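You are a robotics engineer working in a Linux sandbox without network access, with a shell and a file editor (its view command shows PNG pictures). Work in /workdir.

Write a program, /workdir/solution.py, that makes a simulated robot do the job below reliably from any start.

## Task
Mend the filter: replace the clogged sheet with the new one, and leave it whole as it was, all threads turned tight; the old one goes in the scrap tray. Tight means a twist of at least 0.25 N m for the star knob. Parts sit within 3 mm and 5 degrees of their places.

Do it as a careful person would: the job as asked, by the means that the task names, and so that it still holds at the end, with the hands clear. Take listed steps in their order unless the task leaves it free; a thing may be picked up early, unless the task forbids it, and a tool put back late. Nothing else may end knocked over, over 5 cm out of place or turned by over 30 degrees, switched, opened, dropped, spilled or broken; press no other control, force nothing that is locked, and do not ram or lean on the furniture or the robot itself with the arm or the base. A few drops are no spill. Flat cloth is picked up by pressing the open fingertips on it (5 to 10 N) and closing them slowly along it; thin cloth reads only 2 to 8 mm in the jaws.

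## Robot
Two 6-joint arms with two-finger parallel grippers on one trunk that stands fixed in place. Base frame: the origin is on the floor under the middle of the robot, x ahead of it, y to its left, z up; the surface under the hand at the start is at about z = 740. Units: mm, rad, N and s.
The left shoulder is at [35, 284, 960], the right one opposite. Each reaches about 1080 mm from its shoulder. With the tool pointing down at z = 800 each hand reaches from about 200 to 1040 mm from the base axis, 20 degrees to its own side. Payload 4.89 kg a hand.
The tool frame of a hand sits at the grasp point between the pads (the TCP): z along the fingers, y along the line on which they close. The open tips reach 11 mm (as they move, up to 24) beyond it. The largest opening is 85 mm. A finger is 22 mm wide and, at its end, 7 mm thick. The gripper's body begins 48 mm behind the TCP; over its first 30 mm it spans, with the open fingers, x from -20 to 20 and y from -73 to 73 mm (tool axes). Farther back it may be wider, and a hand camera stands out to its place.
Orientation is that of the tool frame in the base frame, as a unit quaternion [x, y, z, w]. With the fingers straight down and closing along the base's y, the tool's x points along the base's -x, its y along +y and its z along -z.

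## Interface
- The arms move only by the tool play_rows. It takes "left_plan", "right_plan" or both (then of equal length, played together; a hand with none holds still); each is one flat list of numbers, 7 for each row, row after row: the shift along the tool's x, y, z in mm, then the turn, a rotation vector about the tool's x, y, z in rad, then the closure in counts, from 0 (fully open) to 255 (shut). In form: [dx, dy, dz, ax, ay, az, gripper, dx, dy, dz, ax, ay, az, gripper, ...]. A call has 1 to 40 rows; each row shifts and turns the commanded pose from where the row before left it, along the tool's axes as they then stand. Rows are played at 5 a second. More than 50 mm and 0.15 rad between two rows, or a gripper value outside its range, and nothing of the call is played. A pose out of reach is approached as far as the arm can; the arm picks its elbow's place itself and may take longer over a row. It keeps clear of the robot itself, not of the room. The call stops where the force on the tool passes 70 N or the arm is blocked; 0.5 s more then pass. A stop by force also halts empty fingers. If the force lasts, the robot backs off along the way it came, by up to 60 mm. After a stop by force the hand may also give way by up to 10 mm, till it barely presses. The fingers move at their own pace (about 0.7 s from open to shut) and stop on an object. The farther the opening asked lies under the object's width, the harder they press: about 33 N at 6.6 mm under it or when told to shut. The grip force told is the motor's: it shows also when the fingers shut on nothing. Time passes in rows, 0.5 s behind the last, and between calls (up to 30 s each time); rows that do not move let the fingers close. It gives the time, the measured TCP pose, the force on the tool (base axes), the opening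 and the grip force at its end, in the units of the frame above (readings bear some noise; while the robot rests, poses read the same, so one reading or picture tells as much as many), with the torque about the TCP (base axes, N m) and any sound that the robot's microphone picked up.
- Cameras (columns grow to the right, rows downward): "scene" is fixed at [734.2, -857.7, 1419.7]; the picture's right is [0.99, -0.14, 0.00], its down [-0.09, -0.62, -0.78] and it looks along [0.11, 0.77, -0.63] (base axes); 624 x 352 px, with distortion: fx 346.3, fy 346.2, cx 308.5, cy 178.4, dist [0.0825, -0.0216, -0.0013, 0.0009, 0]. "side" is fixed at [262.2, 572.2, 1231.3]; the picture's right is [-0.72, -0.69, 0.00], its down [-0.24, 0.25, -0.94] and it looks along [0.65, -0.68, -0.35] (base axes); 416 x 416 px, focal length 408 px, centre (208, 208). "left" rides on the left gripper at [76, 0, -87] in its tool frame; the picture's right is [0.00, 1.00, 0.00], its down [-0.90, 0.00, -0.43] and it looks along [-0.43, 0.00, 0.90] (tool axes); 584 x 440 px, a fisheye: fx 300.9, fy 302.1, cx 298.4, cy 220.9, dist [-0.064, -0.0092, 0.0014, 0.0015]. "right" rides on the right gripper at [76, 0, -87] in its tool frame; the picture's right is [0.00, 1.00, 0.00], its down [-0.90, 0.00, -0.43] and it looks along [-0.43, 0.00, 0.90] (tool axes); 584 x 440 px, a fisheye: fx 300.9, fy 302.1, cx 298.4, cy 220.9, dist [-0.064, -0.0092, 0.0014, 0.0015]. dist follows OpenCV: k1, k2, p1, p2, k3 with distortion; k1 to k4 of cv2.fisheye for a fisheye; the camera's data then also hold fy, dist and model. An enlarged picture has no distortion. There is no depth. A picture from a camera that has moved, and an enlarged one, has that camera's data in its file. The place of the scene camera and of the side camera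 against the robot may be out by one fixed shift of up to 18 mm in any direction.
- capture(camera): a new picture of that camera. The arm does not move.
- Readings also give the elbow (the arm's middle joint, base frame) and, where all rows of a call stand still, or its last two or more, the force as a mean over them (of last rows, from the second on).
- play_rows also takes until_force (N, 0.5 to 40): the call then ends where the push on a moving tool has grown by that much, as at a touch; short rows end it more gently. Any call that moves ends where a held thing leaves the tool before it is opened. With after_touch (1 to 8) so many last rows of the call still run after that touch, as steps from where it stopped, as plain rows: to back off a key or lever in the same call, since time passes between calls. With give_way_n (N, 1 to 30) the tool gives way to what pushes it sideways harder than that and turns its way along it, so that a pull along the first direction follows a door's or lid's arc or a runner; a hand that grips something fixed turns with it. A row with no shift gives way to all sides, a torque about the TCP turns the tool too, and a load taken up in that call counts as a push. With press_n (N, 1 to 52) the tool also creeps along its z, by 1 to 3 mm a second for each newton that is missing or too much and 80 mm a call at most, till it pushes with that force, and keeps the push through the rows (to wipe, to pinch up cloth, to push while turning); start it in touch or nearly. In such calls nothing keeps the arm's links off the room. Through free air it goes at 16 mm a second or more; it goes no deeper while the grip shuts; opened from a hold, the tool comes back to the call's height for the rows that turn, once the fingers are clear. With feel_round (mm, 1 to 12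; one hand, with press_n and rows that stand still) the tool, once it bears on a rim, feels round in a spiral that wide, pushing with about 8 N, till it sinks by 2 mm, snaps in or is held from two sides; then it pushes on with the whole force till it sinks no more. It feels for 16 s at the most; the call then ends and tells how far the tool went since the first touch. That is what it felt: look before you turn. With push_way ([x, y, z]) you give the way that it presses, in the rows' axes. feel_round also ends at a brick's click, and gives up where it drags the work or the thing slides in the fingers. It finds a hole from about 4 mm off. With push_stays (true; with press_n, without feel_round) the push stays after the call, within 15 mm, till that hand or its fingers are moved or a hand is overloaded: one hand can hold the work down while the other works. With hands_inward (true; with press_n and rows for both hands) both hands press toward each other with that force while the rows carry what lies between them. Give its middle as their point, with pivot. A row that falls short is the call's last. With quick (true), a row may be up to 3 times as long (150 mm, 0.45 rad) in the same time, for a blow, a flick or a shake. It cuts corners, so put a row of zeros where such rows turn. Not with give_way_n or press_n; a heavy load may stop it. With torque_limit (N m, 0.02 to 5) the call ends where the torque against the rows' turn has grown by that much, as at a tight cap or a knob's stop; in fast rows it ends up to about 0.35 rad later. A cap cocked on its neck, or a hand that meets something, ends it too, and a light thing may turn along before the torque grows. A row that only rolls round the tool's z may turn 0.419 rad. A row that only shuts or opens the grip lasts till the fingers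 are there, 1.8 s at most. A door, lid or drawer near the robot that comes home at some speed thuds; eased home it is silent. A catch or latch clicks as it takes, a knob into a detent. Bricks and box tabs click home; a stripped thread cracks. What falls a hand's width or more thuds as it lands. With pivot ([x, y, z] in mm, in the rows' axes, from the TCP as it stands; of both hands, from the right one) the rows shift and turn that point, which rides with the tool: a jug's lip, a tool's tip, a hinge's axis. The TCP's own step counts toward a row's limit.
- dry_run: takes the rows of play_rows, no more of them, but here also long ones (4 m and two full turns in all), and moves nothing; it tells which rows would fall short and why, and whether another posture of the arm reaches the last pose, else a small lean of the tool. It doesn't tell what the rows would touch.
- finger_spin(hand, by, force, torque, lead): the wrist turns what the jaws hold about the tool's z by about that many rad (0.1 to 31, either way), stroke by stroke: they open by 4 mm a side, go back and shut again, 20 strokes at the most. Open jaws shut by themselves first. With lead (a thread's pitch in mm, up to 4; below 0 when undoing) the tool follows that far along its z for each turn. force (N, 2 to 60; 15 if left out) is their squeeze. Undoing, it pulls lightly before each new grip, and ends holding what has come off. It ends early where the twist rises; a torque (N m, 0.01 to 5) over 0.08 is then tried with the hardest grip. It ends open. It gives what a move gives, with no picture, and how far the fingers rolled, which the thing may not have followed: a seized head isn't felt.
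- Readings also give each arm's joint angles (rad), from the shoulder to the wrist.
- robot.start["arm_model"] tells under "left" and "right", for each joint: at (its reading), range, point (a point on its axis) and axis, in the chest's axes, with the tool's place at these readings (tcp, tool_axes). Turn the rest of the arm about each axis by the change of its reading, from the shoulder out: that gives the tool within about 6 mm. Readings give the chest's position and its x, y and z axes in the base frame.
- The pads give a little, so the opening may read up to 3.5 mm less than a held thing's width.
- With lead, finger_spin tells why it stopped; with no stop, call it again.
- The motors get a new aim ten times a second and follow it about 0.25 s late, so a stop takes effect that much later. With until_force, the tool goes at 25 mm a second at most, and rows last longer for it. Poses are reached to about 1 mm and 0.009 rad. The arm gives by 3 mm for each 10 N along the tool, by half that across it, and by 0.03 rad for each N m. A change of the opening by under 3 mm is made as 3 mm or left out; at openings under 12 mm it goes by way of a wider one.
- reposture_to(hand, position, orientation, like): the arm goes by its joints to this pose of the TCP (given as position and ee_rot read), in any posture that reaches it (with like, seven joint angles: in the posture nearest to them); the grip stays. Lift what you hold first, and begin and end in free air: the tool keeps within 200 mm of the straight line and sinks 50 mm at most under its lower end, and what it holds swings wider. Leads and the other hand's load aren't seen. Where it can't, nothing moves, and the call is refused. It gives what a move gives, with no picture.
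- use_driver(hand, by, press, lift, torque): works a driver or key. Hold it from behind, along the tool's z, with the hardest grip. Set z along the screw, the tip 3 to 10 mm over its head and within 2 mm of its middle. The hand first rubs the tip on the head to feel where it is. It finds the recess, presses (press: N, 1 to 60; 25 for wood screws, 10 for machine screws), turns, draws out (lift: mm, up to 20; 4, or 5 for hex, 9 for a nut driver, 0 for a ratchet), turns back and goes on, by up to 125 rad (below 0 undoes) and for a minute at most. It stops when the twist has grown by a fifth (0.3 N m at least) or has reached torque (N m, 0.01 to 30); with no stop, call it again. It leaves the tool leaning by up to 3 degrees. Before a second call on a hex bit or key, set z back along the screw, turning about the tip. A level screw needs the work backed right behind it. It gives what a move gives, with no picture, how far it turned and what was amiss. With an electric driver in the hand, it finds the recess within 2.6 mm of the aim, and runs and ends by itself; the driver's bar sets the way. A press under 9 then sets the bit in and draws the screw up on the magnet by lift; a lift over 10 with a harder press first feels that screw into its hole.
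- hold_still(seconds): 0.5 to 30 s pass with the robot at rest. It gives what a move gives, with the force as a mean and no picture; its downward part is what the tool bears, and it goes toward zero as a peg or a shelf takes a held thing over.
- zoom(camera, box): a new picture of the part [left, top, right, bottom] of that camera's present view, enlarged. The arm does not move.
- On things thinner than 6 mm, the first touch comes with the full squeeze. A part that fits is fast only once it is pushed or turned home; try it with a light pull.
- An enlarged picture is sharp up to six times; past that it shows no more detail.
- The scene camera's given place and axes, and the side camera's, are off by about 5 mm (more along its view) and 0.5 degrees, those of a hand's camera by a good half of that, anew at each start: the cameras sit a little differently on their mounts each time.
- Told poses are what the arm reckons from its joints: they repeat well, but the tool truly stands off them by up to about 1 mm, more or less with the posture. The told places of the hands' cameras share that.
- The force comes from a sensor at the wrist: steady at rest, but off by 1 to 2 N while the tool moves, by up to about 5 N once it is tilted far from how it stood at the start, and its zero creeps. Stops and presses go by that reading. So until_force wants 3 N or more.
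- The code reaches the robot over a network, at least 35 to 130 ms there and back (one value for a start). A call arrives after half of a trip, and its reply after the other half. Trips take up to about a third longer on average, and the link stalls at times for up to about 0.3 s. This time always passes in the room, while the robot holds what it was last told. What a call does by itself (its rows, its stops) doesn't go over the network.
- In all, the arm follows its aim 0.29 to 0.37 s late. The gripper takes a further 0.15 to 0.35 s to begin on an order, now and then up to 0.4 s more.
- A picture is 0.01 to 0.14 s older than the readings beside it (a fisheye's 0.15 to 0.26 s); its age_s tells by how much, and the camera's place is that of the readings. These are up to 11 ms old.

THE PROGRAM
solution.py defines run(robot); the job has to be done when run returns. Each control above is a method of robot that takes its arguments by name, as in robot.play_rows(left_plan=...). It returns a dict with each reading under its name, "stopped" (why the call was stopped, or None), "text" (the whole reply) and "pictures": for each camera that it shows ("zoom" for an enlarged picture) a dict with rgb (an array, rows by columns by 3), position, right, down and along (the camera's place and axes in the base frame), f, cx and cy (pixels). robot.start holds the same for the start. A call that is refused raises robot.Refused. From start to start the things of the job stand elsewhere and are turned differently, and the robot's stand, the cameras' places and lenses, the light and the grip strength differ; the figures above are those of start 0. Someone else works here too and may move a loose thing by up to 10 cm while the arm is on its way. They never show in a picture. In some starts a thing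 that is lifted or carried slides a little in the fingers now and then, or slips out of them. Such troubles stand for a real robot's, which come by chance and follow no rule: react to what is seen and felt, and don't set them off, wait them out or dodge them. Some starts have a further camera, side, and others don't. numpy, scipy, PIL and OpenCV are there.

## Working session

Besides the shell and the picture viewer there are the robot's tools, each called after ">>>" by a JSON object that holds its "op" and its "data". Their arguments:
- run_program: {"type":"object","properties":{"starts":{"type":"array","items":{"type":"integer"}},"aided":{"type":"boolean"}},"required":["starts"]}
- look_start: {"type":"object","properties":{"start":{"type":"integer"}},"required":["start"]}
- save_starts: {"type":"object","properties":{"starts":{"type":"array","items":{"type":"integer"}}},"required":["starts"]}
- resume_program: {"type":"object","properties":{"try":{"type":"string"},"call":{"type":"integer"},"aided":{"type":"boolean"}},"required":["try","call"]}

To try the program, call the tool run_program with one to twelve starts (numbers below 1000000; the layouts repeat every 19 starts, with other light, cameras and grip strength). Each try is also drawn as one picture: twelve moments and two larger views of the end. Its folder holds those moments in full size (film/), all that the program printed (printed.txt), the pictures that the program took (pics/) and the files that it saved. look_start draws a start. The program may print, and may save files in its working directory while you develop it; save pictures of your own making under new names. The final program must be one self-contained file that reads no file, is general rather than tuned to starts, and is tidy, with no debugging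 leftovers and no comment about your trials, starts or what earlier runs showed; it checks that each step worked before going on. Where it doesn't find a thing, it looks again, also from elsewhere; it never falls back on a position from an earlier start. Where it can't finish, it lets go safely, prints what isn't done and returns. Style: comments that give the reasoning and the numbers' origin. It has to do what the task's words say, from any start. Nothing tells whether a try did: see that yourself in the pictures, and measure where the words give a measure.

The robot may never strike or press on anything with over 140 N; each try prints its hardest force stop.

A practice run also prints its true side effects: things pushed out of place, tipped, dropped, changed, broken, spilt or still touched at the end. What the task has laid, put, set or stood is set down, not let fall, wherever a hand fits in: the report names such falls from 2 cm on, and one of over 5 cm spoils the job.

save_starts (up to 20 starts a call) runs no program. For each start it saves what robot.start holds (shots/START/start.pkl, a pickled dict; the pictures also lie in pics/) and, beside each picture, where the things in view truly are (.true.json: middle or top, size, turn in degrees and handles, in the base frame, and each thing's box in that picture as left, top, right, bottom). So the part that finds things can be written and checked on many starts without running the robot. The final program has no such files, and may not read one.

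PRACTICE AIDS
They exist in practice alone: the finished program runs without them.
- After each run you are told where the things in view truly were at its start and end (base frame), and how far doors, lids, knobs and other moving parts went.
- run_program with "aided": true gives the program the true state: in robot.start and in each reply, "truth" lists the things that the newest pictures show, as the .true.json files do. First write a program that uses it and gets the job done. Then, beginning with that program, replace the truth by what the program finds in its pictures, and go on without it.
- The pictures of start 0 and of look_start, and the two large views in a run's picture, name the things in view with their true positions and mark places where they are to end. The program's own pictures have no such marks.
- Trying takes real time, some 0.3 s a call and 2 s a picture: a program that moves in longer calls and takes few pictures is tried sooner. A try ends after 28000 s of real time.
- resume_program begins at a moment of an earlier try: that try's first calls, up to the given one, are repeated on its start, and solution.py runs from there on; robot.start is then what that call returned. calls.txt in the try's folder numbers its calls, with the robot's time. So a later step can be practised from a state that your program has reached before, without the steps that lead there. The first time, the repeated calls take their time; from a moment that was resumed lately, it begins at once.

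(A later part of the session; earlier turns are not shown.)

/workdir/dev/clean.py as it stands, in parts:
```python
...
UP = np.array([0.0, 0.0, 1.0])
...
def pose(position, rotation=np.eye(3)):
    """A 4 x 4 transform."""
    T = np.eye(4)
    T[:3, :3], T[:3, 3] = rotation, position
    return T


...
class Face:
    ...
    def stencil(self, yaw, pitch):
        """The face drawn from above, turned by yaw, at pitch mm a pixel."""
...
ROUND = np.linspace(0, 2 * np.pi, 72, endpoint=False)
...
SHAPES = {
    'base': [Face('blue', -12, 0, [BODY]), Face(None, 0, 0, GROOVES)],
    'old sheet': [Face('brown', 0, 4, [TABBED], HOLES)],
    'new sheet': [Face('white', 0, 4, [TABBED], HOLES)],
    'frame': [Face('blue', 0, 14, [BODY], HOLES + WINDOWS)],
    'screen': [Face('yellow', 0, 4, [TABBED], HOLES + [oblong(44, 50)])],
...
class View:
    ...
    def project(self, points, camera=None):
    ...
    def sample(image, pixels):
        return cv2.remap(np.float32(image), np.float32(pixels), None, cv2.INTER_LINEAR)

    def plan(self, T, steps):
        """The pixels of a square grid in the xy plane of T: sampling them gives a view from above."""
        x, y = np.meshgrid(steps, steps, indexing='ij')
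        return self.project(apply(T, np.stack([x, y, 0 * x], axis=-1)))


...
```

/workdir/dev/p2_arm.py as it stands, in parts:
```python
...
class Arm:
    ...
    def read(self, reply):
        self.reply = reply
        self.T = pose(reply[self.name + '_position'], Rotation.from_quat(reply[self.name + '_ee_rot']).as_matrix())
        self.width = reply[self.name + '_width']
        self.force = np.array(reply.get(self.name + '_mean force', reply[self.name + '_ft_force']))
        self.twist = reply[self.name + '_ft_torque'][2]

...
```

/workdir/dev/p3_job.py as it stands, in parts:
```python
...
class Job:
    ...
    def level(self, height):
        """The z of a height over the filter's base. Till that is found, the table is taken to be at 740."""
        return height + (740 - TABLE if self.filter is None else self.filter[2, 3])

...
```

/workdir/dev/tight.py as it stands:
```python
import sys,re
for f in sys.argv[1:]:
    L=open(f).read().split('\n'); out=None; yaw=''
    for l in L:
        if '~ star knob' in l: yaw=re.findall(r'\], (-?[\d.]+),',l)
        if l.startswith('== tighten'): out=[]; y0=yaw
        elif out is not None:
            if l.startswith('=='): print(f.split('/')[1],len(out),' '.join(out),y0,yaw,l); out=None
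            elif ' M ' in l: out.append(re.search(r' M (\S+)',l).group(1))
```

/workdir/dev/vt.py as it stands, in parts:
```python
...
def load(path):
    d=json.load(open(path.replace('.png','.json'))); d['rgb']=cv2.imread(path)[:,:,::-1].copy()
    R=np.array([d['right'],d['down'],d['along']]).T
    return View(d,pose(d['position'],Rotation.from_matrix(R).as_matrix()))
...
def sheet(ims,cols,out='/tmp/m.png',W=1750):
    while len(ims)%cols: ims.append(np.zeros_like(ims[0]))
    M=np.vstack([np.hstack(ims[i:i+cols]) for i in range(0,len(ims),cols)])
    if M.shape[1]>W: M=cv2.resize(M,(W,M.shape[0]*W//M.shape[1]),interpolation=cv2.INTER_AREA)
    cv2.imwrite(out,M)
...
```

```bash
cd /workdir; for s in 4 15; do grep -B22 -A22 -m1 '^!!' runs/016_start$s/log.txt | cut -c1-200 | grep -v '^==' ; echo ------; done
```

```text
  #399 657s r 2r [-0.59 -0.67 89.    0.    0.   -0.  ] g124 > [603.6, 0.6, 831.3] q -2.686 F [0.5, -0.2, 0.6] M 0.0 w 43.2 0.0  
  #400 658s r still > [603.6, 0.5, 831.3] q -2.686 F [0.07, -0.25, 0.47] M 0.01 w 43.2 0.1  
  #401 capture right
    search screen r20 (638.8 0.9 739.7 y0.4 t0.000) 0.79
    fit screen (638.6 0.7 741.5 y-0.1 t0.003) share 0.89 n384  centre [638.56   0.66 743.51] truth [([638.0, 1.0, 742.0], 0.0, 0)]
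  #402 660s r 2r [  0.19   0.06 -89.4    0.     0.     0.  ] g124 > [602.9, -0.6, 920.2] q -2.688 F [0.9, -0.6, -0.6] M -0.01 w 43.2 0.1  
  #403 662s r 6r [0.   0.   0.   0.   0.   2.35] g124 > [603.3, 0.6, 920.5] q -0.325 F [0.6, -0.2, 0.3] M -0.01 w 43.2 0.0  
  #404 664s r 10r [ 267.23 -338.8  -159.79   -0.      0.01    0.79] g124 > [501.6, -430.8, 1080.3] q -0.339 F [0.3, -0.3, 0.0] M 0.01 w 43.2 0.0  
  #405 667s l 1r [0. 0. 0. 0. 0. 0.] g124 > [501.4, 431.4, 1079.1] q -0.34 F [0.57, 0.03, -0.1] M -0.02 w 43.2 0.0  
  #406 668s l 6r [0.   0.   0.   0.   0.   2.32] g124 > [501.5, 431.1, 1079.1] q -2.656 F [0.4, -0.4, 0.6] M 0.0 w 43.2 0.1  
  #407 672s l 10r [-124.79  404.33  158.4     0.     -0.      0.82] g124 > [567.2, 1.5, 921.8] q -2.658 F [1.0, -0.1, 0.6] M 0.0 w 43.2 0.2  
  #408 674s l 3r [ -0.64   0.53 104.59   0.    -0.     0.  ] g124 > [566.1, 0.3, 816.8] q -2.656 F [0.6, 0.1, 0.1] M -0.02 w 43.2 0.0  
  #409 675s l 1r [ 0.46 -0.53 -0.41  0.   -0.    0.  ] g124 > [567.3, 0.6, 817.1] q -2.656 F [1.6, -0.4, 0.8] M -0.02 w 43.2 0.0  
          ~ hop screen [([647.0, 53.0, 742.0], 0.0, 0)]
  #410 679s l 12r [ 0.   -0.12 58.89  0.    0.    0.  ] g124 until_f=4 > [567.2, 0.8, 761.9] q -2.665 F [1.4, 0.3, 0.6] M -0.02 w 43.2 0.1 STOP in row 12 (left hand): the force on the tool changed by 
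  #411 680s l still > [567.1, 0.8, 761.9] q -2.665 F [1.29, 0.26, 0.57] M -0.02 w 43.2 0.1  
  #412 681s l 1r [ 0.   0.  -1.8  0.   0.   0. ] g124 > [567.0, 0.9, 763.9] q -2.665 F [0.6, -0.2, 0.7] M -0.03 w 43.2 0.0  
  #413 682s l still > [567.1, 0.9, 763.9] q -2.665 F [0.55, -0.05, 0.71] M -0.02 w 43.2 0.0  
  #414 683s l 1r [0. 0. 0. 0. 0. 0.] g174 > [567.1, 0.9, 763.9] q -2.665 F [0.57, -0.05, 0.69] M -0.02 w 27.2 0.1  
  #415 684s l still > [567.1, 0.9, 763.9] q -2.665 F [0.57, -0.02, 0.65] M -0.03 w 27.2 0.1  
!! grasp Mishap('the jaws missed the screen')
!! take Mishap('the jaws missed the screen')
!! stack Mishap('the jaws missed the screen')
  #416 691s l 27r [   0.      0.26 -131.8     0.      0.      0.  ] g174 until_f=10 > [566.9, 0.4, 896.2] q -2.665 F [0.1, -0.1, 0.0] M -0.01 w 27.2 0.1  
  #417 692s l 2r [36.59 -1.06 63.99  0.   -0.   -0.01] g174 > [603.4, 1.8, 832.2] q -2.684 F [0.3, 0.9, 0.3] M 0.0 w 27.2 0.0  
  #418 693s l still > [603.2, 2.0, 832.1] q -2.684 F [0.44, 0.22, 0.83] M 0.0 w 27.2 0.1  
  #419 capture left
    search screen r20 (641.1 13.2 741.5 y-90.1 t0.000) 0.13
    search screen r140 (646.1 53.2 741.5 y0.1 t0.000) 0.76
    fit screen (647.0 53.3 740.6 y-0.3 t0.004) share 0.78 n384  centre [647.04  53.33 742.58] truth [([647.0, 53.0, 742.0], 0.0, 0)]
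  #420 695s l 2r [ -0.19  -0.57 -88.6    0.     0.     0.  ] g174 > [603.3, 2.2, 920.6] q -2.684 F [1.4, 0.3, 0.6] M 0.02 w 27.2 0.1  
  #421 697s l 2r [  8.46 -51.77   0.13  -0.01   0.     0.  ] g174 > [612.2, 53.4, 920.2] q -2.763 F [0.7, 0.9, 1.1] M 0.0 w 27.2 0.1  
  #422 698s l 2r [ 0.06 -0.53 88.92  0.    0.    0.  ] g174 > [611.8, 53.8, 831.3] q -2.761 F [0.2, -0.2, 0.8] M 0.01 w 27.2 0.0  
  #423 699s l still > [611.9, 53.8, 831.0] q -2.761 F [0.36, -0.04, 0.75] M 0.0 w 27.2 0.1  
  #424 capture left
------
  #386 610s r 5r [-208.18   11.79   -1.6     0.     -0.01   -0.1 ] g159 > [599.5, -0.4, 922.2] q -2.681 F [-0.1, 0.0, 0.8] M 0.01 w 32.4 0.2  
  #387 611s r 2r [ 0.08  0.41 91.3  -0.   -0.   -0.  ] g159 > [598.7, -0.9, 830.3] q -2.683 F [-0.3, 0.5, 1.0] M 0.01 w 32.4 0.1  
  #388 612s r still > [599.0, -0.9, 830.5] q -2.683 F [0.13, 0.29, 0.75] M 0.03 w 32.4 0.1  
  #389 capture right
    search screen r20 (637.4 -2.4 740.2 y0.5 t0.000) 0.75
    fit screen (636.9 -1.4 740.4 y-0.4 t0.007) share 0.90 n385  centre [636.85  -1.36 742.37] truth [([637.0, -1.0, 742.0], 0.0, 0)]
  #390 613s r 2r [ -0.22   0.17 -90.7    0.     0.     0.  ] g159 > [599.4, -0.2, 921.3] q -2.681 F [0.0, -0.1, 0.1] M 0.0 w 32.4 0.1  
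  #391 615s r 6r [0.   0.   0.   0.   0.   2.35] g159 > [599.3, -0.2, 921.3] q -0.332 F [0.0, -0.4, 0.6] M 0.01 w 32.4 0.0  
  #392 618s r 10r [ 265.8  -338.24 -157.13   -0.     -0.01    0.8 ] g159 > [499.4, -430.8, 1078.0] q -0.344 F [0.0, 0.0, 0.6] M 0.01 w 32.4 0.1  
  #393 620s l 6r [0.   0.   0.   0.   0.   2.32] g124 > [501.3, 430.8, 1077.9] q -2.667 F [-0.1, -0.1, 0.2] M -0.02 w 43.2 0.1  
  #394 623s l 10r [-124.11  405.09  158.62    0.01   -0.      0.82] g124 > [566.9, 0.0, 918.9] q -2.655 F [-0.1, 0.2, 0.1] M -0.01 w 43.2 0.0  
  #395 624s l 3r [ -2.04   1.3  102.82  -0.01   0.     0.  ] g124 > [564.5, -0.5, 815.5] q -2.655 F [0.2, -0.3, 0.1] M -0.01 w 43.2 0.1  
  #396 625s l 1r [ 0.36  0.38 -0.57  0.   -0.    0.  ] g124 > [565.0, -0.7, 817.1] q -2.663 F [-0.1, 0.4, -0.1] M 0.01 w 43.2 0.0  
          ~ hop screen [([644.0, 55.0, 742.0], 0.0, 0)]
  #397 628s l 13r [-0.   -0.12 60.03  0.    0.    0.  ] g124 until_f=4 > [565.0, -1.1, 762.1] q -2.663 F [0.7, -0.6, 1.4] M 0.0 w 43.2 0.0 STOP in row 13 (left hand): the force on the tool changed by 
  #398 630s l still > [565.0, -1.1, 762.2] q -2.663 F [0.73, -0.48, 1.17] M 0.01 w 43.2 0.1  
  #399 630s l 1r [ 0.   0.  -1.8  0.   0.   0. ] g124 > [565.1, -0.8, 763.7] q -2.663 F [0.6, -0.4, 0.0] M -0.01 w 43.2 0.0  
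  #400 631s l still > [565.1, -0.9, 763.9] q -2.663 F [0.51, -0.37, -0.05] M 0.0 w 43.2 0.0  
  #401 633s l 1r [0. 0. 0. 0. 0. 0.] g174 > [565.1, -0.9, 763.9] q -2.663 F [0.54, -0.37, -0.06] M 0.0 w 27.1 0.0  
  #402 634s l still > [565.1, -0.8, 763.9] q -2.663 F [0.54, -0.38, -0.04] M -0.01 w 27.1 0.1  
!! grasp Mishap('the jaws missed the screen')
!! take Mishap('the jaws missed the screen')
!! stack Mishap('the jaws missed the screen')
  #403 640s l 27r [   0.      0.26 -132.3     0.      0.      0.  ] g174 until_f=10 > [565.2, -0.7, 895.9] q -2.663 F [0.5, -0.5, -0.3] M -0.02 w 27.1 0.0  
  #404 641s l 2r [31.54 -0.29 64.83  0.   -0.   -0.  ] g174 > [596.5, -0.6, 830.9] q -2.686 F [-0.3, 0.3, 0.5] M 0.0 w 27.1 0.1  
  #405 642s l still > [596.5, -0.6, 831.1] q -2.686 F [-0.09, 0.21, 0.02] M 0.0 w 27.1 0.1  
  #406 capture left
    search screen r20 (639.4 16.1 740.4 y-90.4 t0.000) 0.11
    search screen r140 (644.4 56.1 740.4 y-0.2 t0.000) 0.77
    fit screen (644.4 54.7 741.1 y-0.4 t0.001) share 0.80 n387  centre [644.44  54.7  743.12] truth [([644.0, 55.0, 742.0], 0.0, 0)]
  #407 644s l 2r [ -0.1   0.3 -90.1   0.    0.    0. ] g174 > [596.6, -1.7, 922.2] q -2.684 F [0.4, -0.1, -0.5] M -0.01 w 27.1 0.1  
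  #408 645s l 2r [  7.19 -57.08   0.93   0.    -0.    -0.  ] g174 > [604.1, 55.4, 920.7] q -2.761 F [-0.4, 0.1, -0.1] M 0.0 w 27.1 0.1  
  #409 646s l 2r [ 0.23 -0.17 88.88  0.   -0.    0.  ] g174 > [604.4, 56.4, 832.2] q -2.768 F [-0.4, 0.1, 0.5] M -0.01 w 27.1 0.0  
  #410 647s l still > [604.5, 56.5, 831.9] q -2.768 F [-0.11, -0.15, 0.44] M 0.0 w 27.1 0.0  
  #411 capture left
------
```

```bash
cd /workdir; awk '/== scrap/,/== stack new/' runs/016_start6/log.txt | cut -c1-190 | grep -v '^==' | grep -v "fit old.*share 0.[0-5]" | sed -n 14,75p
```

```text
  #283 450s r 1r [-0.22 -0.72 -0.31  0.01  0.   -0.  ] g124 > [738.6, 100.0, 863.2] q 0.496 F [-0.1, -0.1, 0.7] M 0.01 w 44.0 0.0  
  #284 452s r 12r [-0.22  0.   55.89  0.    0.    0.  ] g124 until_f=4 > [738.5, 100.0, 806.3] q 0.496 F [-0.3, 0.1, 0.1] M 0.01 w 44.0 0.1  
  #285 454s r still > [738.5, 100.0, 806.6] q 0.496 F [-0.07, 0.0, 0.23] M 0.01 w 44.0 0.1  
  #286 455s r 1r [0. 0. 0. 0. 0. 0.] g174 > [738.5, 100.0, 806.6] q 0.496 F [-0.08, -0.04, 0.3] M 0.0 w 30.0 18.3  
  #287 456s r still > [738.4, 100.0, 806.6] q 0.496 F [-0.27, -0.14, 0.59] M 0.01 w 30.0 18.1  
          ~ clogged sheet [([810.0, 100.0, 846.0], 0.0, 0)]
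  #288 459s r 12r [  0.23   0.   -58.29   0.     0.     0.  ] g174 until_f=18 > [738.5, 100.0, 865.0] q 0.496 F [-0.1, -0.4, -0.6] M 0.0 w 30.0 18.1  
  #289 460s r still > [738.5, 100.1, 865.0] q 0.496 F [-0.08, -0.27, -0.67] M 0.0 w 30.0 18.1  
  #290 capture right
    fit old sheet (809.7 100.6 846.0 y0.0 t0.006) share 0.78 n44  centre [809.71 100.56 847.99] truth [([810.0, 100.0, 846.0], 0.0, 0)]
    fit old sheet (806.6 100.3 834.9 y0.6 t0.242) share 0.67 n50  centre [807.12 100.28 836.86] truth [([810.0, 100.0, 846.0], 0.0, 0)]
    fit old sheet (809.7 100.5 846.0 y0.0 t0.005) share 0.78 n44  centre [809.68 100.54 848.03] truth [([810.0, 100.0, 846.0], 0.0, 0)]
    fit old sheet (809.6 100.3 846.0 y0.2 t0.007) share 0.79 n43  centre [809.63 100.29 848.  ] truth [([810.0, 100.0, 846.0], 0.0, 0)]
    fit old sheet (810.0 100.5 845.8 y0.0 t0.003) share 0.82 n43  centre [810.02 100.49 847.76] truth [([810.0, 100.0, 846.0], 0.0, 0)]
   hold True [-71.61   0.39  18.86] [ 0.09 -0.22 -0.01]
          ~ clogged sheet [([833.0, -222.0, 844.0], 0.0, 0)]
  #291 463s r 10r [ -21.58 -321.15    2.87   -0.     -0.      0.  ] g174 > [761.4, -221.6, 862.0] q 0.089 F [-0.3, 0.3, -0.5] M 0.0 w 30.0 17.9  
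          ~ clogged sheet [([833.0, -221.0, 844.0], 0.0, 0)]
  #292 464s r still > [761.4, -221.1, 861.9] q 0.091 F [-0.25, 0.39, -0.5] M 0.0 w 30.0 17.8  
  #293 capture right
    search tray r20 (824.1 -220.7 740.0 y-92.0 t0.000) 0.39
    fit tray (829.6 -219.8 738.4 y-90.1 t0.017) share 0.86 n186  centre [ 829.88 -219.75  753.42] truth [([830.0, -220.0, 755.0], 0.0, 0)]
  #294 465s r still > [761.4, -221.1, 861.9] q 0.091 F [-0.25, 0.4, -0.49] M 0.0 w 30.0 17.5  
  #295 capture right
    fit old sheet (832.7 -220.5 843.3 y0.0 t0.002) share 0.90 n61  centre [ 832.66 -220.45  845.31] truth [([833.0, -221.0, 844.0], 0.0, 0)]
   hold True [-71.25   0.57  18.61] [0.18 0.07 0.06]
          ~ clogged sheet [([830.0, -221.0, 844.0], 0.0, 0)]
  #296 466s r 1r [ 3.03  0.81  0.34 -0.   -0.    0.  ] g174 > [758.7, -220.5, 861.9] q 0.091 F [0.0, 0.6, -0.2] M 0.0 w 30.0 18.1  
          ~ clogged sheet [([830.0, -220.0, 749.0], 0.0, 0)]
  #297 471s r 19r [ 0.    0.   94.86  0.    0.    0.  ] g174 until_f=5.0 > [758.1, -220.0, 767.3] q 0.093 F [0.6, 0.0, 0.9] M 0.02 w 30.0 18.0 STOP in row 19 (right hand): the force on the t
  #298 472s r still > [758.1, -220.0, 767.3] q 0.093 F [0.51, 0.02, 0.69] M 0.02 w 30.0 17.9  
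          ~ clogged sheet [([829.0, -220.0, 844.0], 0.0, 0)]
  #299 476s r 19r [  0.    0.  -94.5   0.    0.    0. ] g174 until_f=18 > [757.7, -220.1, 862.3] q 0.093 F [0.2, 0.0, -0.4] M 0.0 w 30.0 18.2  
  #300 478s r still > [757.7, -220.0, 862.1] q 0.093 F [0.19, 0.13, -0.48] M -0.01 w 30.0 18.1  
  #301 capture right
    fit old sheet (828.9 -219.5 843.5 y0.0 t0.002) share 0.87 n61  centre [ 828.9  -219.46  845.5 ] truth [([829.0, -220.0, 844.0], 0.0, 0)]
   hold True [-71.19   0.46  18.6 ] [0.09 0.15 0.04]
          ~ clogged sheet [([831.0, -220.0, 843.0], 0.0, 0)]
  #302 478s r 1r [-0.7  -0.16  0.6  -0.   -0.    0.  ] g174 > [758.9, -220.4, 861.1] q 0.089 F [-0.4, -0.2, -0.6] M 0.0 w 30.0 17.7  
          ~ clogged sheet [([831.0, -220.0, 843.0], 0.0, 1)]
  #303 480s r still > [759.0, -220.4, 861.2] q 0.089 F [-0.36, -0.17, -0.5] M 0.0 w 30.0 17.6  
  #304 capture right
    search tray r20 (824.6 -222.3 738.4 y-92.1 t0.000) 0.38
    fit tray (829.6 -219.3 738.8 y-90.0 t0.013) share 0.82 n182  centre [ 829.79 -219.32  753.8 ] truth [([830.0, -220.0, 755.0], 0.0, 0)]
  #305 481s r still > [759.0, -220.4, 861.2] q 0.089 F [-0.37, -0.17, -0.51] M 0.0 w 30.0 17.9  
  #306 capture right
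    fit old sheet (830.3 -219.7 842.9 y-0.0 t0.005) share 0.92 n60  centre [ 830.34 -219.66  844.88] truth [([831.0, -220.0, 843.0], 0.0, 1)]
   hold True [-71.26   0.56  18.66] [0.2  0.16 0.13]
          ~ clogged sheet [([829.0, -220.0, 843.0], 0.0, 0)]
  #307 482s r 1r [ 0.69  0.32 -0.35  0.    0.   -0.  ] g174 > [757.8, -220.4, 861.9] q 0.091 F [0.0, -0.3, -0.3] M -0.01 w 30.0 18.2  
          ~ clogged sheet [([829.0, -220.0, 749.0], 0.0, 0)]
  #308 486s r 19r [-0.38 -0.   94.15  0.    0.    0.  ] g174 until_f=5.0 > [757.7, -220.1, 767.4] q 0.093 F [-1.0, 0.1, 2.5] M 0.0 w 30.0 17.9  
  #309 488s r 5r [-0.03 -0.    8.65  0.    0.    0.  ] g174 until_f=4 > [757.7, -220.1, 767.3] q 0.093 F [0.5, -0.3, 0.9] M 0.01 w 30.0 17.8 STOP in row 3 (right hand): the force on the tool
  #310 488s r still > [757.7, -220.1, 767.3] q 0.093 F [0.39, -0.17, 0.65] M 0.01 w 30.0 17.7  
          ~ clogged sheet [([829.0, -220.0, 845.0], 0.0, 0)]
  #311 493s r 20r [  0.38   0.   -95.14   0.     0.     0.  ] g174 until_f=18 > [757.8, -220.2, 863.4] q 0.093 F [-0.1, -0.3, -0.6] M -0.02 w 30.0 17.6  
  #312 494s r still > [757.8, -220.2, 863.3] q 0.093 F [-0.41, -0.36, -0.38] M -0.02 w 30.0 18.0  
  #313 capture right
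    fit old sheet (829.1 -219.6 844.3 y0.0 t0.006) share 0.89 n61  centre [ 829.09 -219.63  846.28] truth [([829.0, -220.0, 845.0], 0.0, 0)]
   hold True [-71.34   0.5   18.8 ] [0.1  0.25 0.09]
          ~ clogged sheet [([830.0, -220.0, 844.0], 0.0, 1)]
  #314 495s r 1r [-0.41  0.23  1.68 -0.   -0.01 -0.  ] g174 > [758.3, -219.4, 862.1] q 0.094 F [-0.2, -0.1, -0.6] M -0.01 w 30.0 17.2  
```

```bash
cd /workdir; python3 - <<'E'
import glob,re
for f in sorted(glob.glob('runs/016_*/log.txt')):
    part=None; out=[]; last=None
    for l in open(f):
        m=re.match(r'== take (.*?) *$',l)
        if m: part=m.group(1); last=None
        if l.startswith('== unscrew'): part='knob'
        m=re.match(r'   hold (\w+) \[(.*?)\] \[(.*?)\]',l)
        if m and 'knob' not in part and 'old' not in part:
            p=[float(x) for x in m.group(2).split()]; r=[float(x) for x in m.group(3).split()]
            nom={'plate':(0,37),'frame':(0,27)}.get(part,(72,20.7))
            if m.group(1)!='True' or abs(abs(p[0])-nom[0])>2.5 or abs(p[2]-nom[1])>3 or abs(r[1])>3.5: out.append('%s %s %s %s'%(part,m.group(1),p,r))
    print(f.split('/')[1],out)
E
python3 dev/tight.py runs/016_start{2,5,6,9}/log.txt | cut -c1-220; grep -h -- "-> rise_of" runs/016_start*/log.txt | awk '{printf "%.1f ", $3} NR%6==0{print ""}'
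```

```text
016_start1 []
016_start10 []
016_start11 ['frame True [0.33, -0.0, 33.64] [-0.29, 0.49, 0.1]', 'frame True [0.35, -0.0, 33.65] [-0.27, 0.47, 0.13]', 'frame True [0.38, 0.02, 33.63] [-0.63, 0.4, 0.13]']
016_start12 []
016_start14 []
016_start15 []
016_start2 []
016_start4 []
016_start5 ['new sheet True [72.59, -0.59, 19.24] [0.87, -3.65, 313.34]']
016_start6 []
016_start8 []
016_start9 []
016_start2 28 0.21 0.25 0.28 0.27 0.26 0.28 0.3 0.24 0.35 0.37 0.37 0.28 0.37 0.36 0.46 0.3 0.17 0.46 0.45 0.49 0.44 0.37 0.37 0.26 0.22 0.4 0.42 0.54 ['59.0', '108.0'] ['59.0', '77.0'] == release left
016_start2 13 0.33 0.34 0.44 0.49 0.44 0.57 0.33 0.43 0.24 0.61 0.43 0.69 0.64 ['56.0', '77.0'] ['44.0', '77.0'] == release left
016_start2 4 0.65 0.69 0.66 0.64 ['44.0', '77.0'] ['44.0', '77.0'] == release left
016_start2 3 0.64 0.72 0.71 ['44.0', '77.0'] ['43.0', '77.0'] == release left
016_start5 21 0.22 0.28 0.29 0.28 0.21 0.3 0.21 0.08 0.24 0.37 0.45 0.46 0.47 0.35 0.4 0.39 0.36 0.55 0.53 0.5 0.5 ['59.0', '110.0'] ['59.0', '83.0'] == release left
016_start5 10 0.28 0.3 0.32 0.44 0.25 0.4 0.33 0.51 0.66 0.65 ['59.0', '82.0'] ['48.0', '82.0'] == release left
016_start5 3 0.73 0.66 0.65 ['48.0', '82.0'] ['48.0', '82.0'] == release left
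016_start5 3 0.62 0.78 0.72 ['48.0', '82.0'] ['46.0', '82.0'] == release left
016_start6 28 0.15 0.2 0.14 0.21 0.13 0.24 0.18 0.34 0.31 0.29 0.26 0.4 0.49 0.4 0.4 0.5 0.32 0.37 0.45 0.43 0.48 0.45 0.48 0.38 0.3 0.22 0.26 0.46 ['60.0', '108.0'] ['60.0', '78.0'] == release left
016_start6 7 0.36 0.22 0.36 0.43 0.51 0.56 0.59 ['55.0', '78.0'] ['47.0', '78.0'] == release left
016_start6 4 0.71 0.64 0.58 0.6 ['46.0', '78.0'] ['46.0', '78.0'] == release left
016_start6 3 0.68 0.68 0.7 ['46.0', '78.0'] ['45.0', '78.0'] == release left
016_start9 28 0.23 0.22 0.24 0.24 0.2 0.25 0.28 0.4 0.2 0.4 0.23 0.27 0.05 0.17 0.43 0.5 0.49 0.31 0.48 0.37 0.38 0.56 0.28 0.5 0.54 0.52 0.32 0.34 ['127.0', '86.0'] ['127.0', '52.0'] == release right
016_start9 8 0.32 0.34 0.2 0.47 0.44 0.48 0.56 0.58 ['110.0', '52.0'] ['101.0', '52.0'] == release left
016_start9 3 0.74 0.73 0.67 ['101.0', '52.0'] ['101.0', '52.0'] == release right
016_start9 4 0.46 0.68 0.67 0.65 ['101.0', '52.0'] ['99.0', '52.0'] == release left
-0.2 -0.1 0.2 -0.2 9.1 9.0 
-0.1 -0.1 0.2 0.1 9.1 9.2 
0.1 0.1 0.0 0.0 8.9 8.8 
0.0 -0.3 -0.1 -0.2 8.9 8.9 
0.0 0.0 -0.1 -0.2 8.9 9.0 
0.0 -0.2 0.1 0.1 9.2 9.2 
0.4 0.2 -0.2 0.3 8.8 9.2 
-0.2 0.2 0.0 -0.3 9.1 8.8 
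-0.3 -0.1 -0.2 -0.2 9.0 9.0 
-0.1 -0.1 -0.3 0.3 9.0 9.4 
-0.2 0.2 0.0 0.0 8.8 9.0 
0.1 0.0 
```

```bash
cd /workdir; cat >> dev/vt.py <<'E'
import pickle
NAMES = {'old sheet': 'clogged sheet', 'frame': 'filter frame', 'screen': 'hop screen', 'plate': 'pressure plate', 'knob': 'star knob', 'tray': 'scrap tray', 'new sheet':'new sheet'}
HALF = {'old sheet': 2, 'new sheet': 2, 'frame': 7, 'screen': 2, 'plate': 32, 'knob': 16.5, 'tray': 15}
def views(d):
    pics=[p for p in sorted(glob.glob('/workdir/runs/'+d+'/pics/*.png'),key=lambda p:int(p.split('/')[-1].split('_')[0])) if '/000_' not in p]
    V=pickle.load(open('/workdir/runs/'+d+'/views.pkl','rb'))
    return {v[0]:(p,)+tuple(v[1:]) for p,v in zip(pics[-len(V):],V)}
def getview(e):
    v=load(e[0]); v.camera=e[2]; return v
def truepose(e,shape,k=0):
    t=e[4][NAMES[shape]][k]; return level(*(np.array(t['centre'])-UP*HALF[shape]),np.radians(t['yaw']+90))
E
cat > /tmp/t2.py <<'E'
exec(open('/workdir/dev/vt.py').read())
import re,collections
R=collections.defaultdict(list)
for d in sorted(glob.glob('/workdir/runs/016_*')):
    d=d.split('/')[-1]; V=views(d); n=None; done=set()
    for l in open('/workdir/runs/'+d+'/log.txt'):
        if 'capture' in l and l.startswith('  #'): n=int(l.split()[0][1:])
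        m=re.match(r'\s+search (.*?) r(\d+) \((\S+) (\S+) (\S+) y(\S+) t\S+ (\S+)',l)
        if m and m.group(1) in HALF and m.group(2)!='480' and n not in done:
            done.add(n); sh=m.group(1); e=V[n]; v=getview(e)
            T=level(*[float(m.group(i)) for i in (3,4,5)],np.radians(float(m.group(6))))
            if min(norm(truepose(e,sh,k)[:3,3]-T[:3,3]) for k in range(len(e[4][NAMES[sh]])))>8: continue
            f=SHAPES[sh][0]; st=f.stencil(0,2.5); h=len(st)//2
            px=v.plan(T@pose(UP*f.high),np.arange(-h,h+1)*2.5); w=st*v.sample(v.clear,px)
            R[sh].append([float(m.group(7))]+[(v.sample(c,px)*w).sum()/w.sum() for c in v.colours.values()])
print(list(v.colours))
for k,a in R.items(): a=np.array(a); print(k,len(a),'\n  min',a.min(0),'\n  max',a.max(0))
E
time python3 /tmp/t2.py; grep -c feel_ro runs/016_*/log.txt | tr '\n' ' '
python3 - <<'E'
import json,glob
for s in range(19):
    f=glob.glob('/workdir/shots/%d/pics/*scene.true.json'%s)+glob.glob('/workdir/shots/%d/*scene*.true.json'%s)
    if f:
        t=json.load(open(f[0])); t=t if isinstance(t,list) else t.get('things',t)
        print(s,[(x['name'][:6],x.get('centre'),x.get('yaw')) for x in t if x['name'] in('new sheet','filter frame')],end=' | ' if s%2==0 else '\n')
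E
```

```text
['yellow', 'brown', 'red', 'blue', 'white', 'black', 'steel']
knob 90 
  min [0.64 0.   0.   0.   0.   0.   0.78 0.01] 
  max [0.83 0.   0.02 0.   0.   0.08 0.92 0.7 ]
plate 34 
  min [0.35 0.   0.   0.   0.   0.29 0.   0.33] 
  max [0.58 0.   0.   0.   0.   0.55 0.05 0.64]
screen 35 
  min [0.65 0.9  0.   0.   0.   0.01 0.   0.  ] 
  max [0.8  0.94 0.01 0.   0.   0.03 0.   0.01]
frame 33 
  min [0.57 0.   0.   0.   0.88 0.   0.   0.01] 
  max [0.72 0.   0.01 0.   0.95 0.03 0.03 0.06]
old sheet 25 
  min [0.52 0.   0.86 0.   0.   0.   0.   0.  ] 
  max [0.73 0.08 0.95 0.1  0.   0.02 0.03 0.02]
tray 21 
  min [0.37 0.   0.3  0.63 0.   0.   0.   0.01] 
  max [0.42 0.   0.34 0.67 0.   0.   0.02 0.02]
new sheet 22 
  min [0.45 0.   0.   0.   0.   0.95 0.   0.  ] 
  max [0.78 0.   0.   0.   0.   0.98 0.01 0.39]
runs/016_start1/log.txt:0 runs/016_start10/log.txt:0 runs/016_start11/log.txt:0 runs/016_start12/log.txt:0 runs/016_start14/log.txt:0 runs/016_start15/log.txt:0 runs/016_start2/log.txt:0 runs/016_start4/log.txt:0 runs/016_start5/log.txt:0 runs/016_start6/log.txt:0 runs/016_start8/log.txt:0 runs/016_start9/log.txt:0 0 [('new sh', [886.0, 199.0, 758.0], -106.0), ('filter', [860.0, -50.0, 797.0], -90.0)] | 1 [('new sh', [881.0, 352.0, 758.0], -65.0), ('filter', [810.0, 0.0, 797.0], -90.0)]
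2 [('new sh', [908.0, 428.0, 758.0], -82.0), ('filter', [860.0, 100.0, 797.0], -90.0)] | 3 [('new sh', [873.0, 308.0, 758.0], -89.0), ('filter', [810.0, 50.0, 797.0], -90.0)]
4 [('new sh', [884.0, 193.0, 758.0], -95.0), ('filter', [810.0, 0.0, 797.0], -90.0)] | 5 [('new sh', [898.0, 378.0, 758.0], -82.0), ('filter', [810.0, 100.0, 797.0], -90.0)]
6 [('new sh', [863.0, 316.0, 758.0], -107.0), ('filter', [810.0, 100.0, 797.0], -90.0)] | 7 [('new sh', [933.0, 219.0, 758.0], -107.0), ('filter', [860.0, 0.0, 797.0], -90.0)]
8 [('new sh', [921.0, 315.0, 758.0], -72.0), ('filter', [860.0, 50.0, 797.0], -90.0)] | 9 [('new sh', [850.0, 251.0, 758.0], -97.0), ('filter', [810.0, 50.0, 797.0], -90.0)]
10 [('new sh', [893.0, 153.0, 758.0], -80.0), ('filter', [860.0, -50.0, 797.0], -90.0)] | 11 [('new sh', [974.0, 242.0, 758.0], -98.0), ('filter', [810.0, 0.0, 797.0], -90.0)]
12 [('new sh', [863.0, 242.0, 758.0], -88.0), ('filter', [810.0, 0.0, 797.0], -90.0)] | 13 [('new sh', [894.0, 141.0, 758.0], -108.0), ('filter', [860.0, -100.0, 797.0], -90.0)]
14 [('new sh', [894.0, 277.0, 758.0], -105.0), ('filter', [810.0, 0.0, 797.0], -90.0)] | 15 [('new sh', [876.0, 276.0, 758.0], -105.0), ('filter', [810.0, 0.0, 797.0], -90.0)]
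16 [('new sh', [882.0, 235.0, 758.0], -83.0), ('filter', [810.0, -50.0, 797.0], -90.0)] | 17 [('new sh', [879.0, 169.0, 758.0], -74.0), ('filter', [860.0, -50.0, 797.0], -90.0)]
18 [('new sh', [848.0, 270.0, 758.0], -84.0), ('filter', [810.0, 0.0, 797.0], -90.0)] | 
real	0m25.452s
user	0m16.216s
sys	0m0.916s
```

```bash
cd /workdir; python3 - <<'E'
exec(open('/workdir/dev/vt.py').read())
V=views('016_start5'); ims=[]
for n,e in V.items():
    ks=e[4].get('star knob',[])
    v=getview(e)
    for t in ks:
        c=np.array(t['centre'],float); d=c-v.camera[:3,3]
        ang=np.degrees(np.arctan2(np.hypot(*d[:2]),-d[2])); p=v.project(c)
        if c[2]<770 and ang>42 and norm(d)<340 and np.hypot(p[0]-298,p[1]-220)<250 and 45<p[1]<395 and len(ims)<8:
            x,y=int(p[0]),int(p[1]); im=v.lens['rgb'][y-45:y+45,x-45:x+45,::-1]
            im=cv2.resize(np.uint8(255*(im/255.)**.6),None,fx=4,fy=4,interpolation=cv2.INTER_CUBIC)
            for r,z in ((20.5,33),(20.5,19),(10,0)):
                for q in v.project(c+np.c_[r*np.cos(ROUND[::3]),r*np.sin(ROUND[::3]),0*ROUND[::3]+z-16.5]): cv2.circle(im,(int((q[0]-x+45.5)*4),int((q[1]-y+45.5)*4)),1,(0,255,0),-1)
            ims.append(im); print(n,round(ang),round(norm(d)))
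sheet(ims,4)
E
```

```text
235 50 301
326 50 301
334 53 291
338 60 269
343 50 304
386 45 224
401 50 303
409 53 291
```

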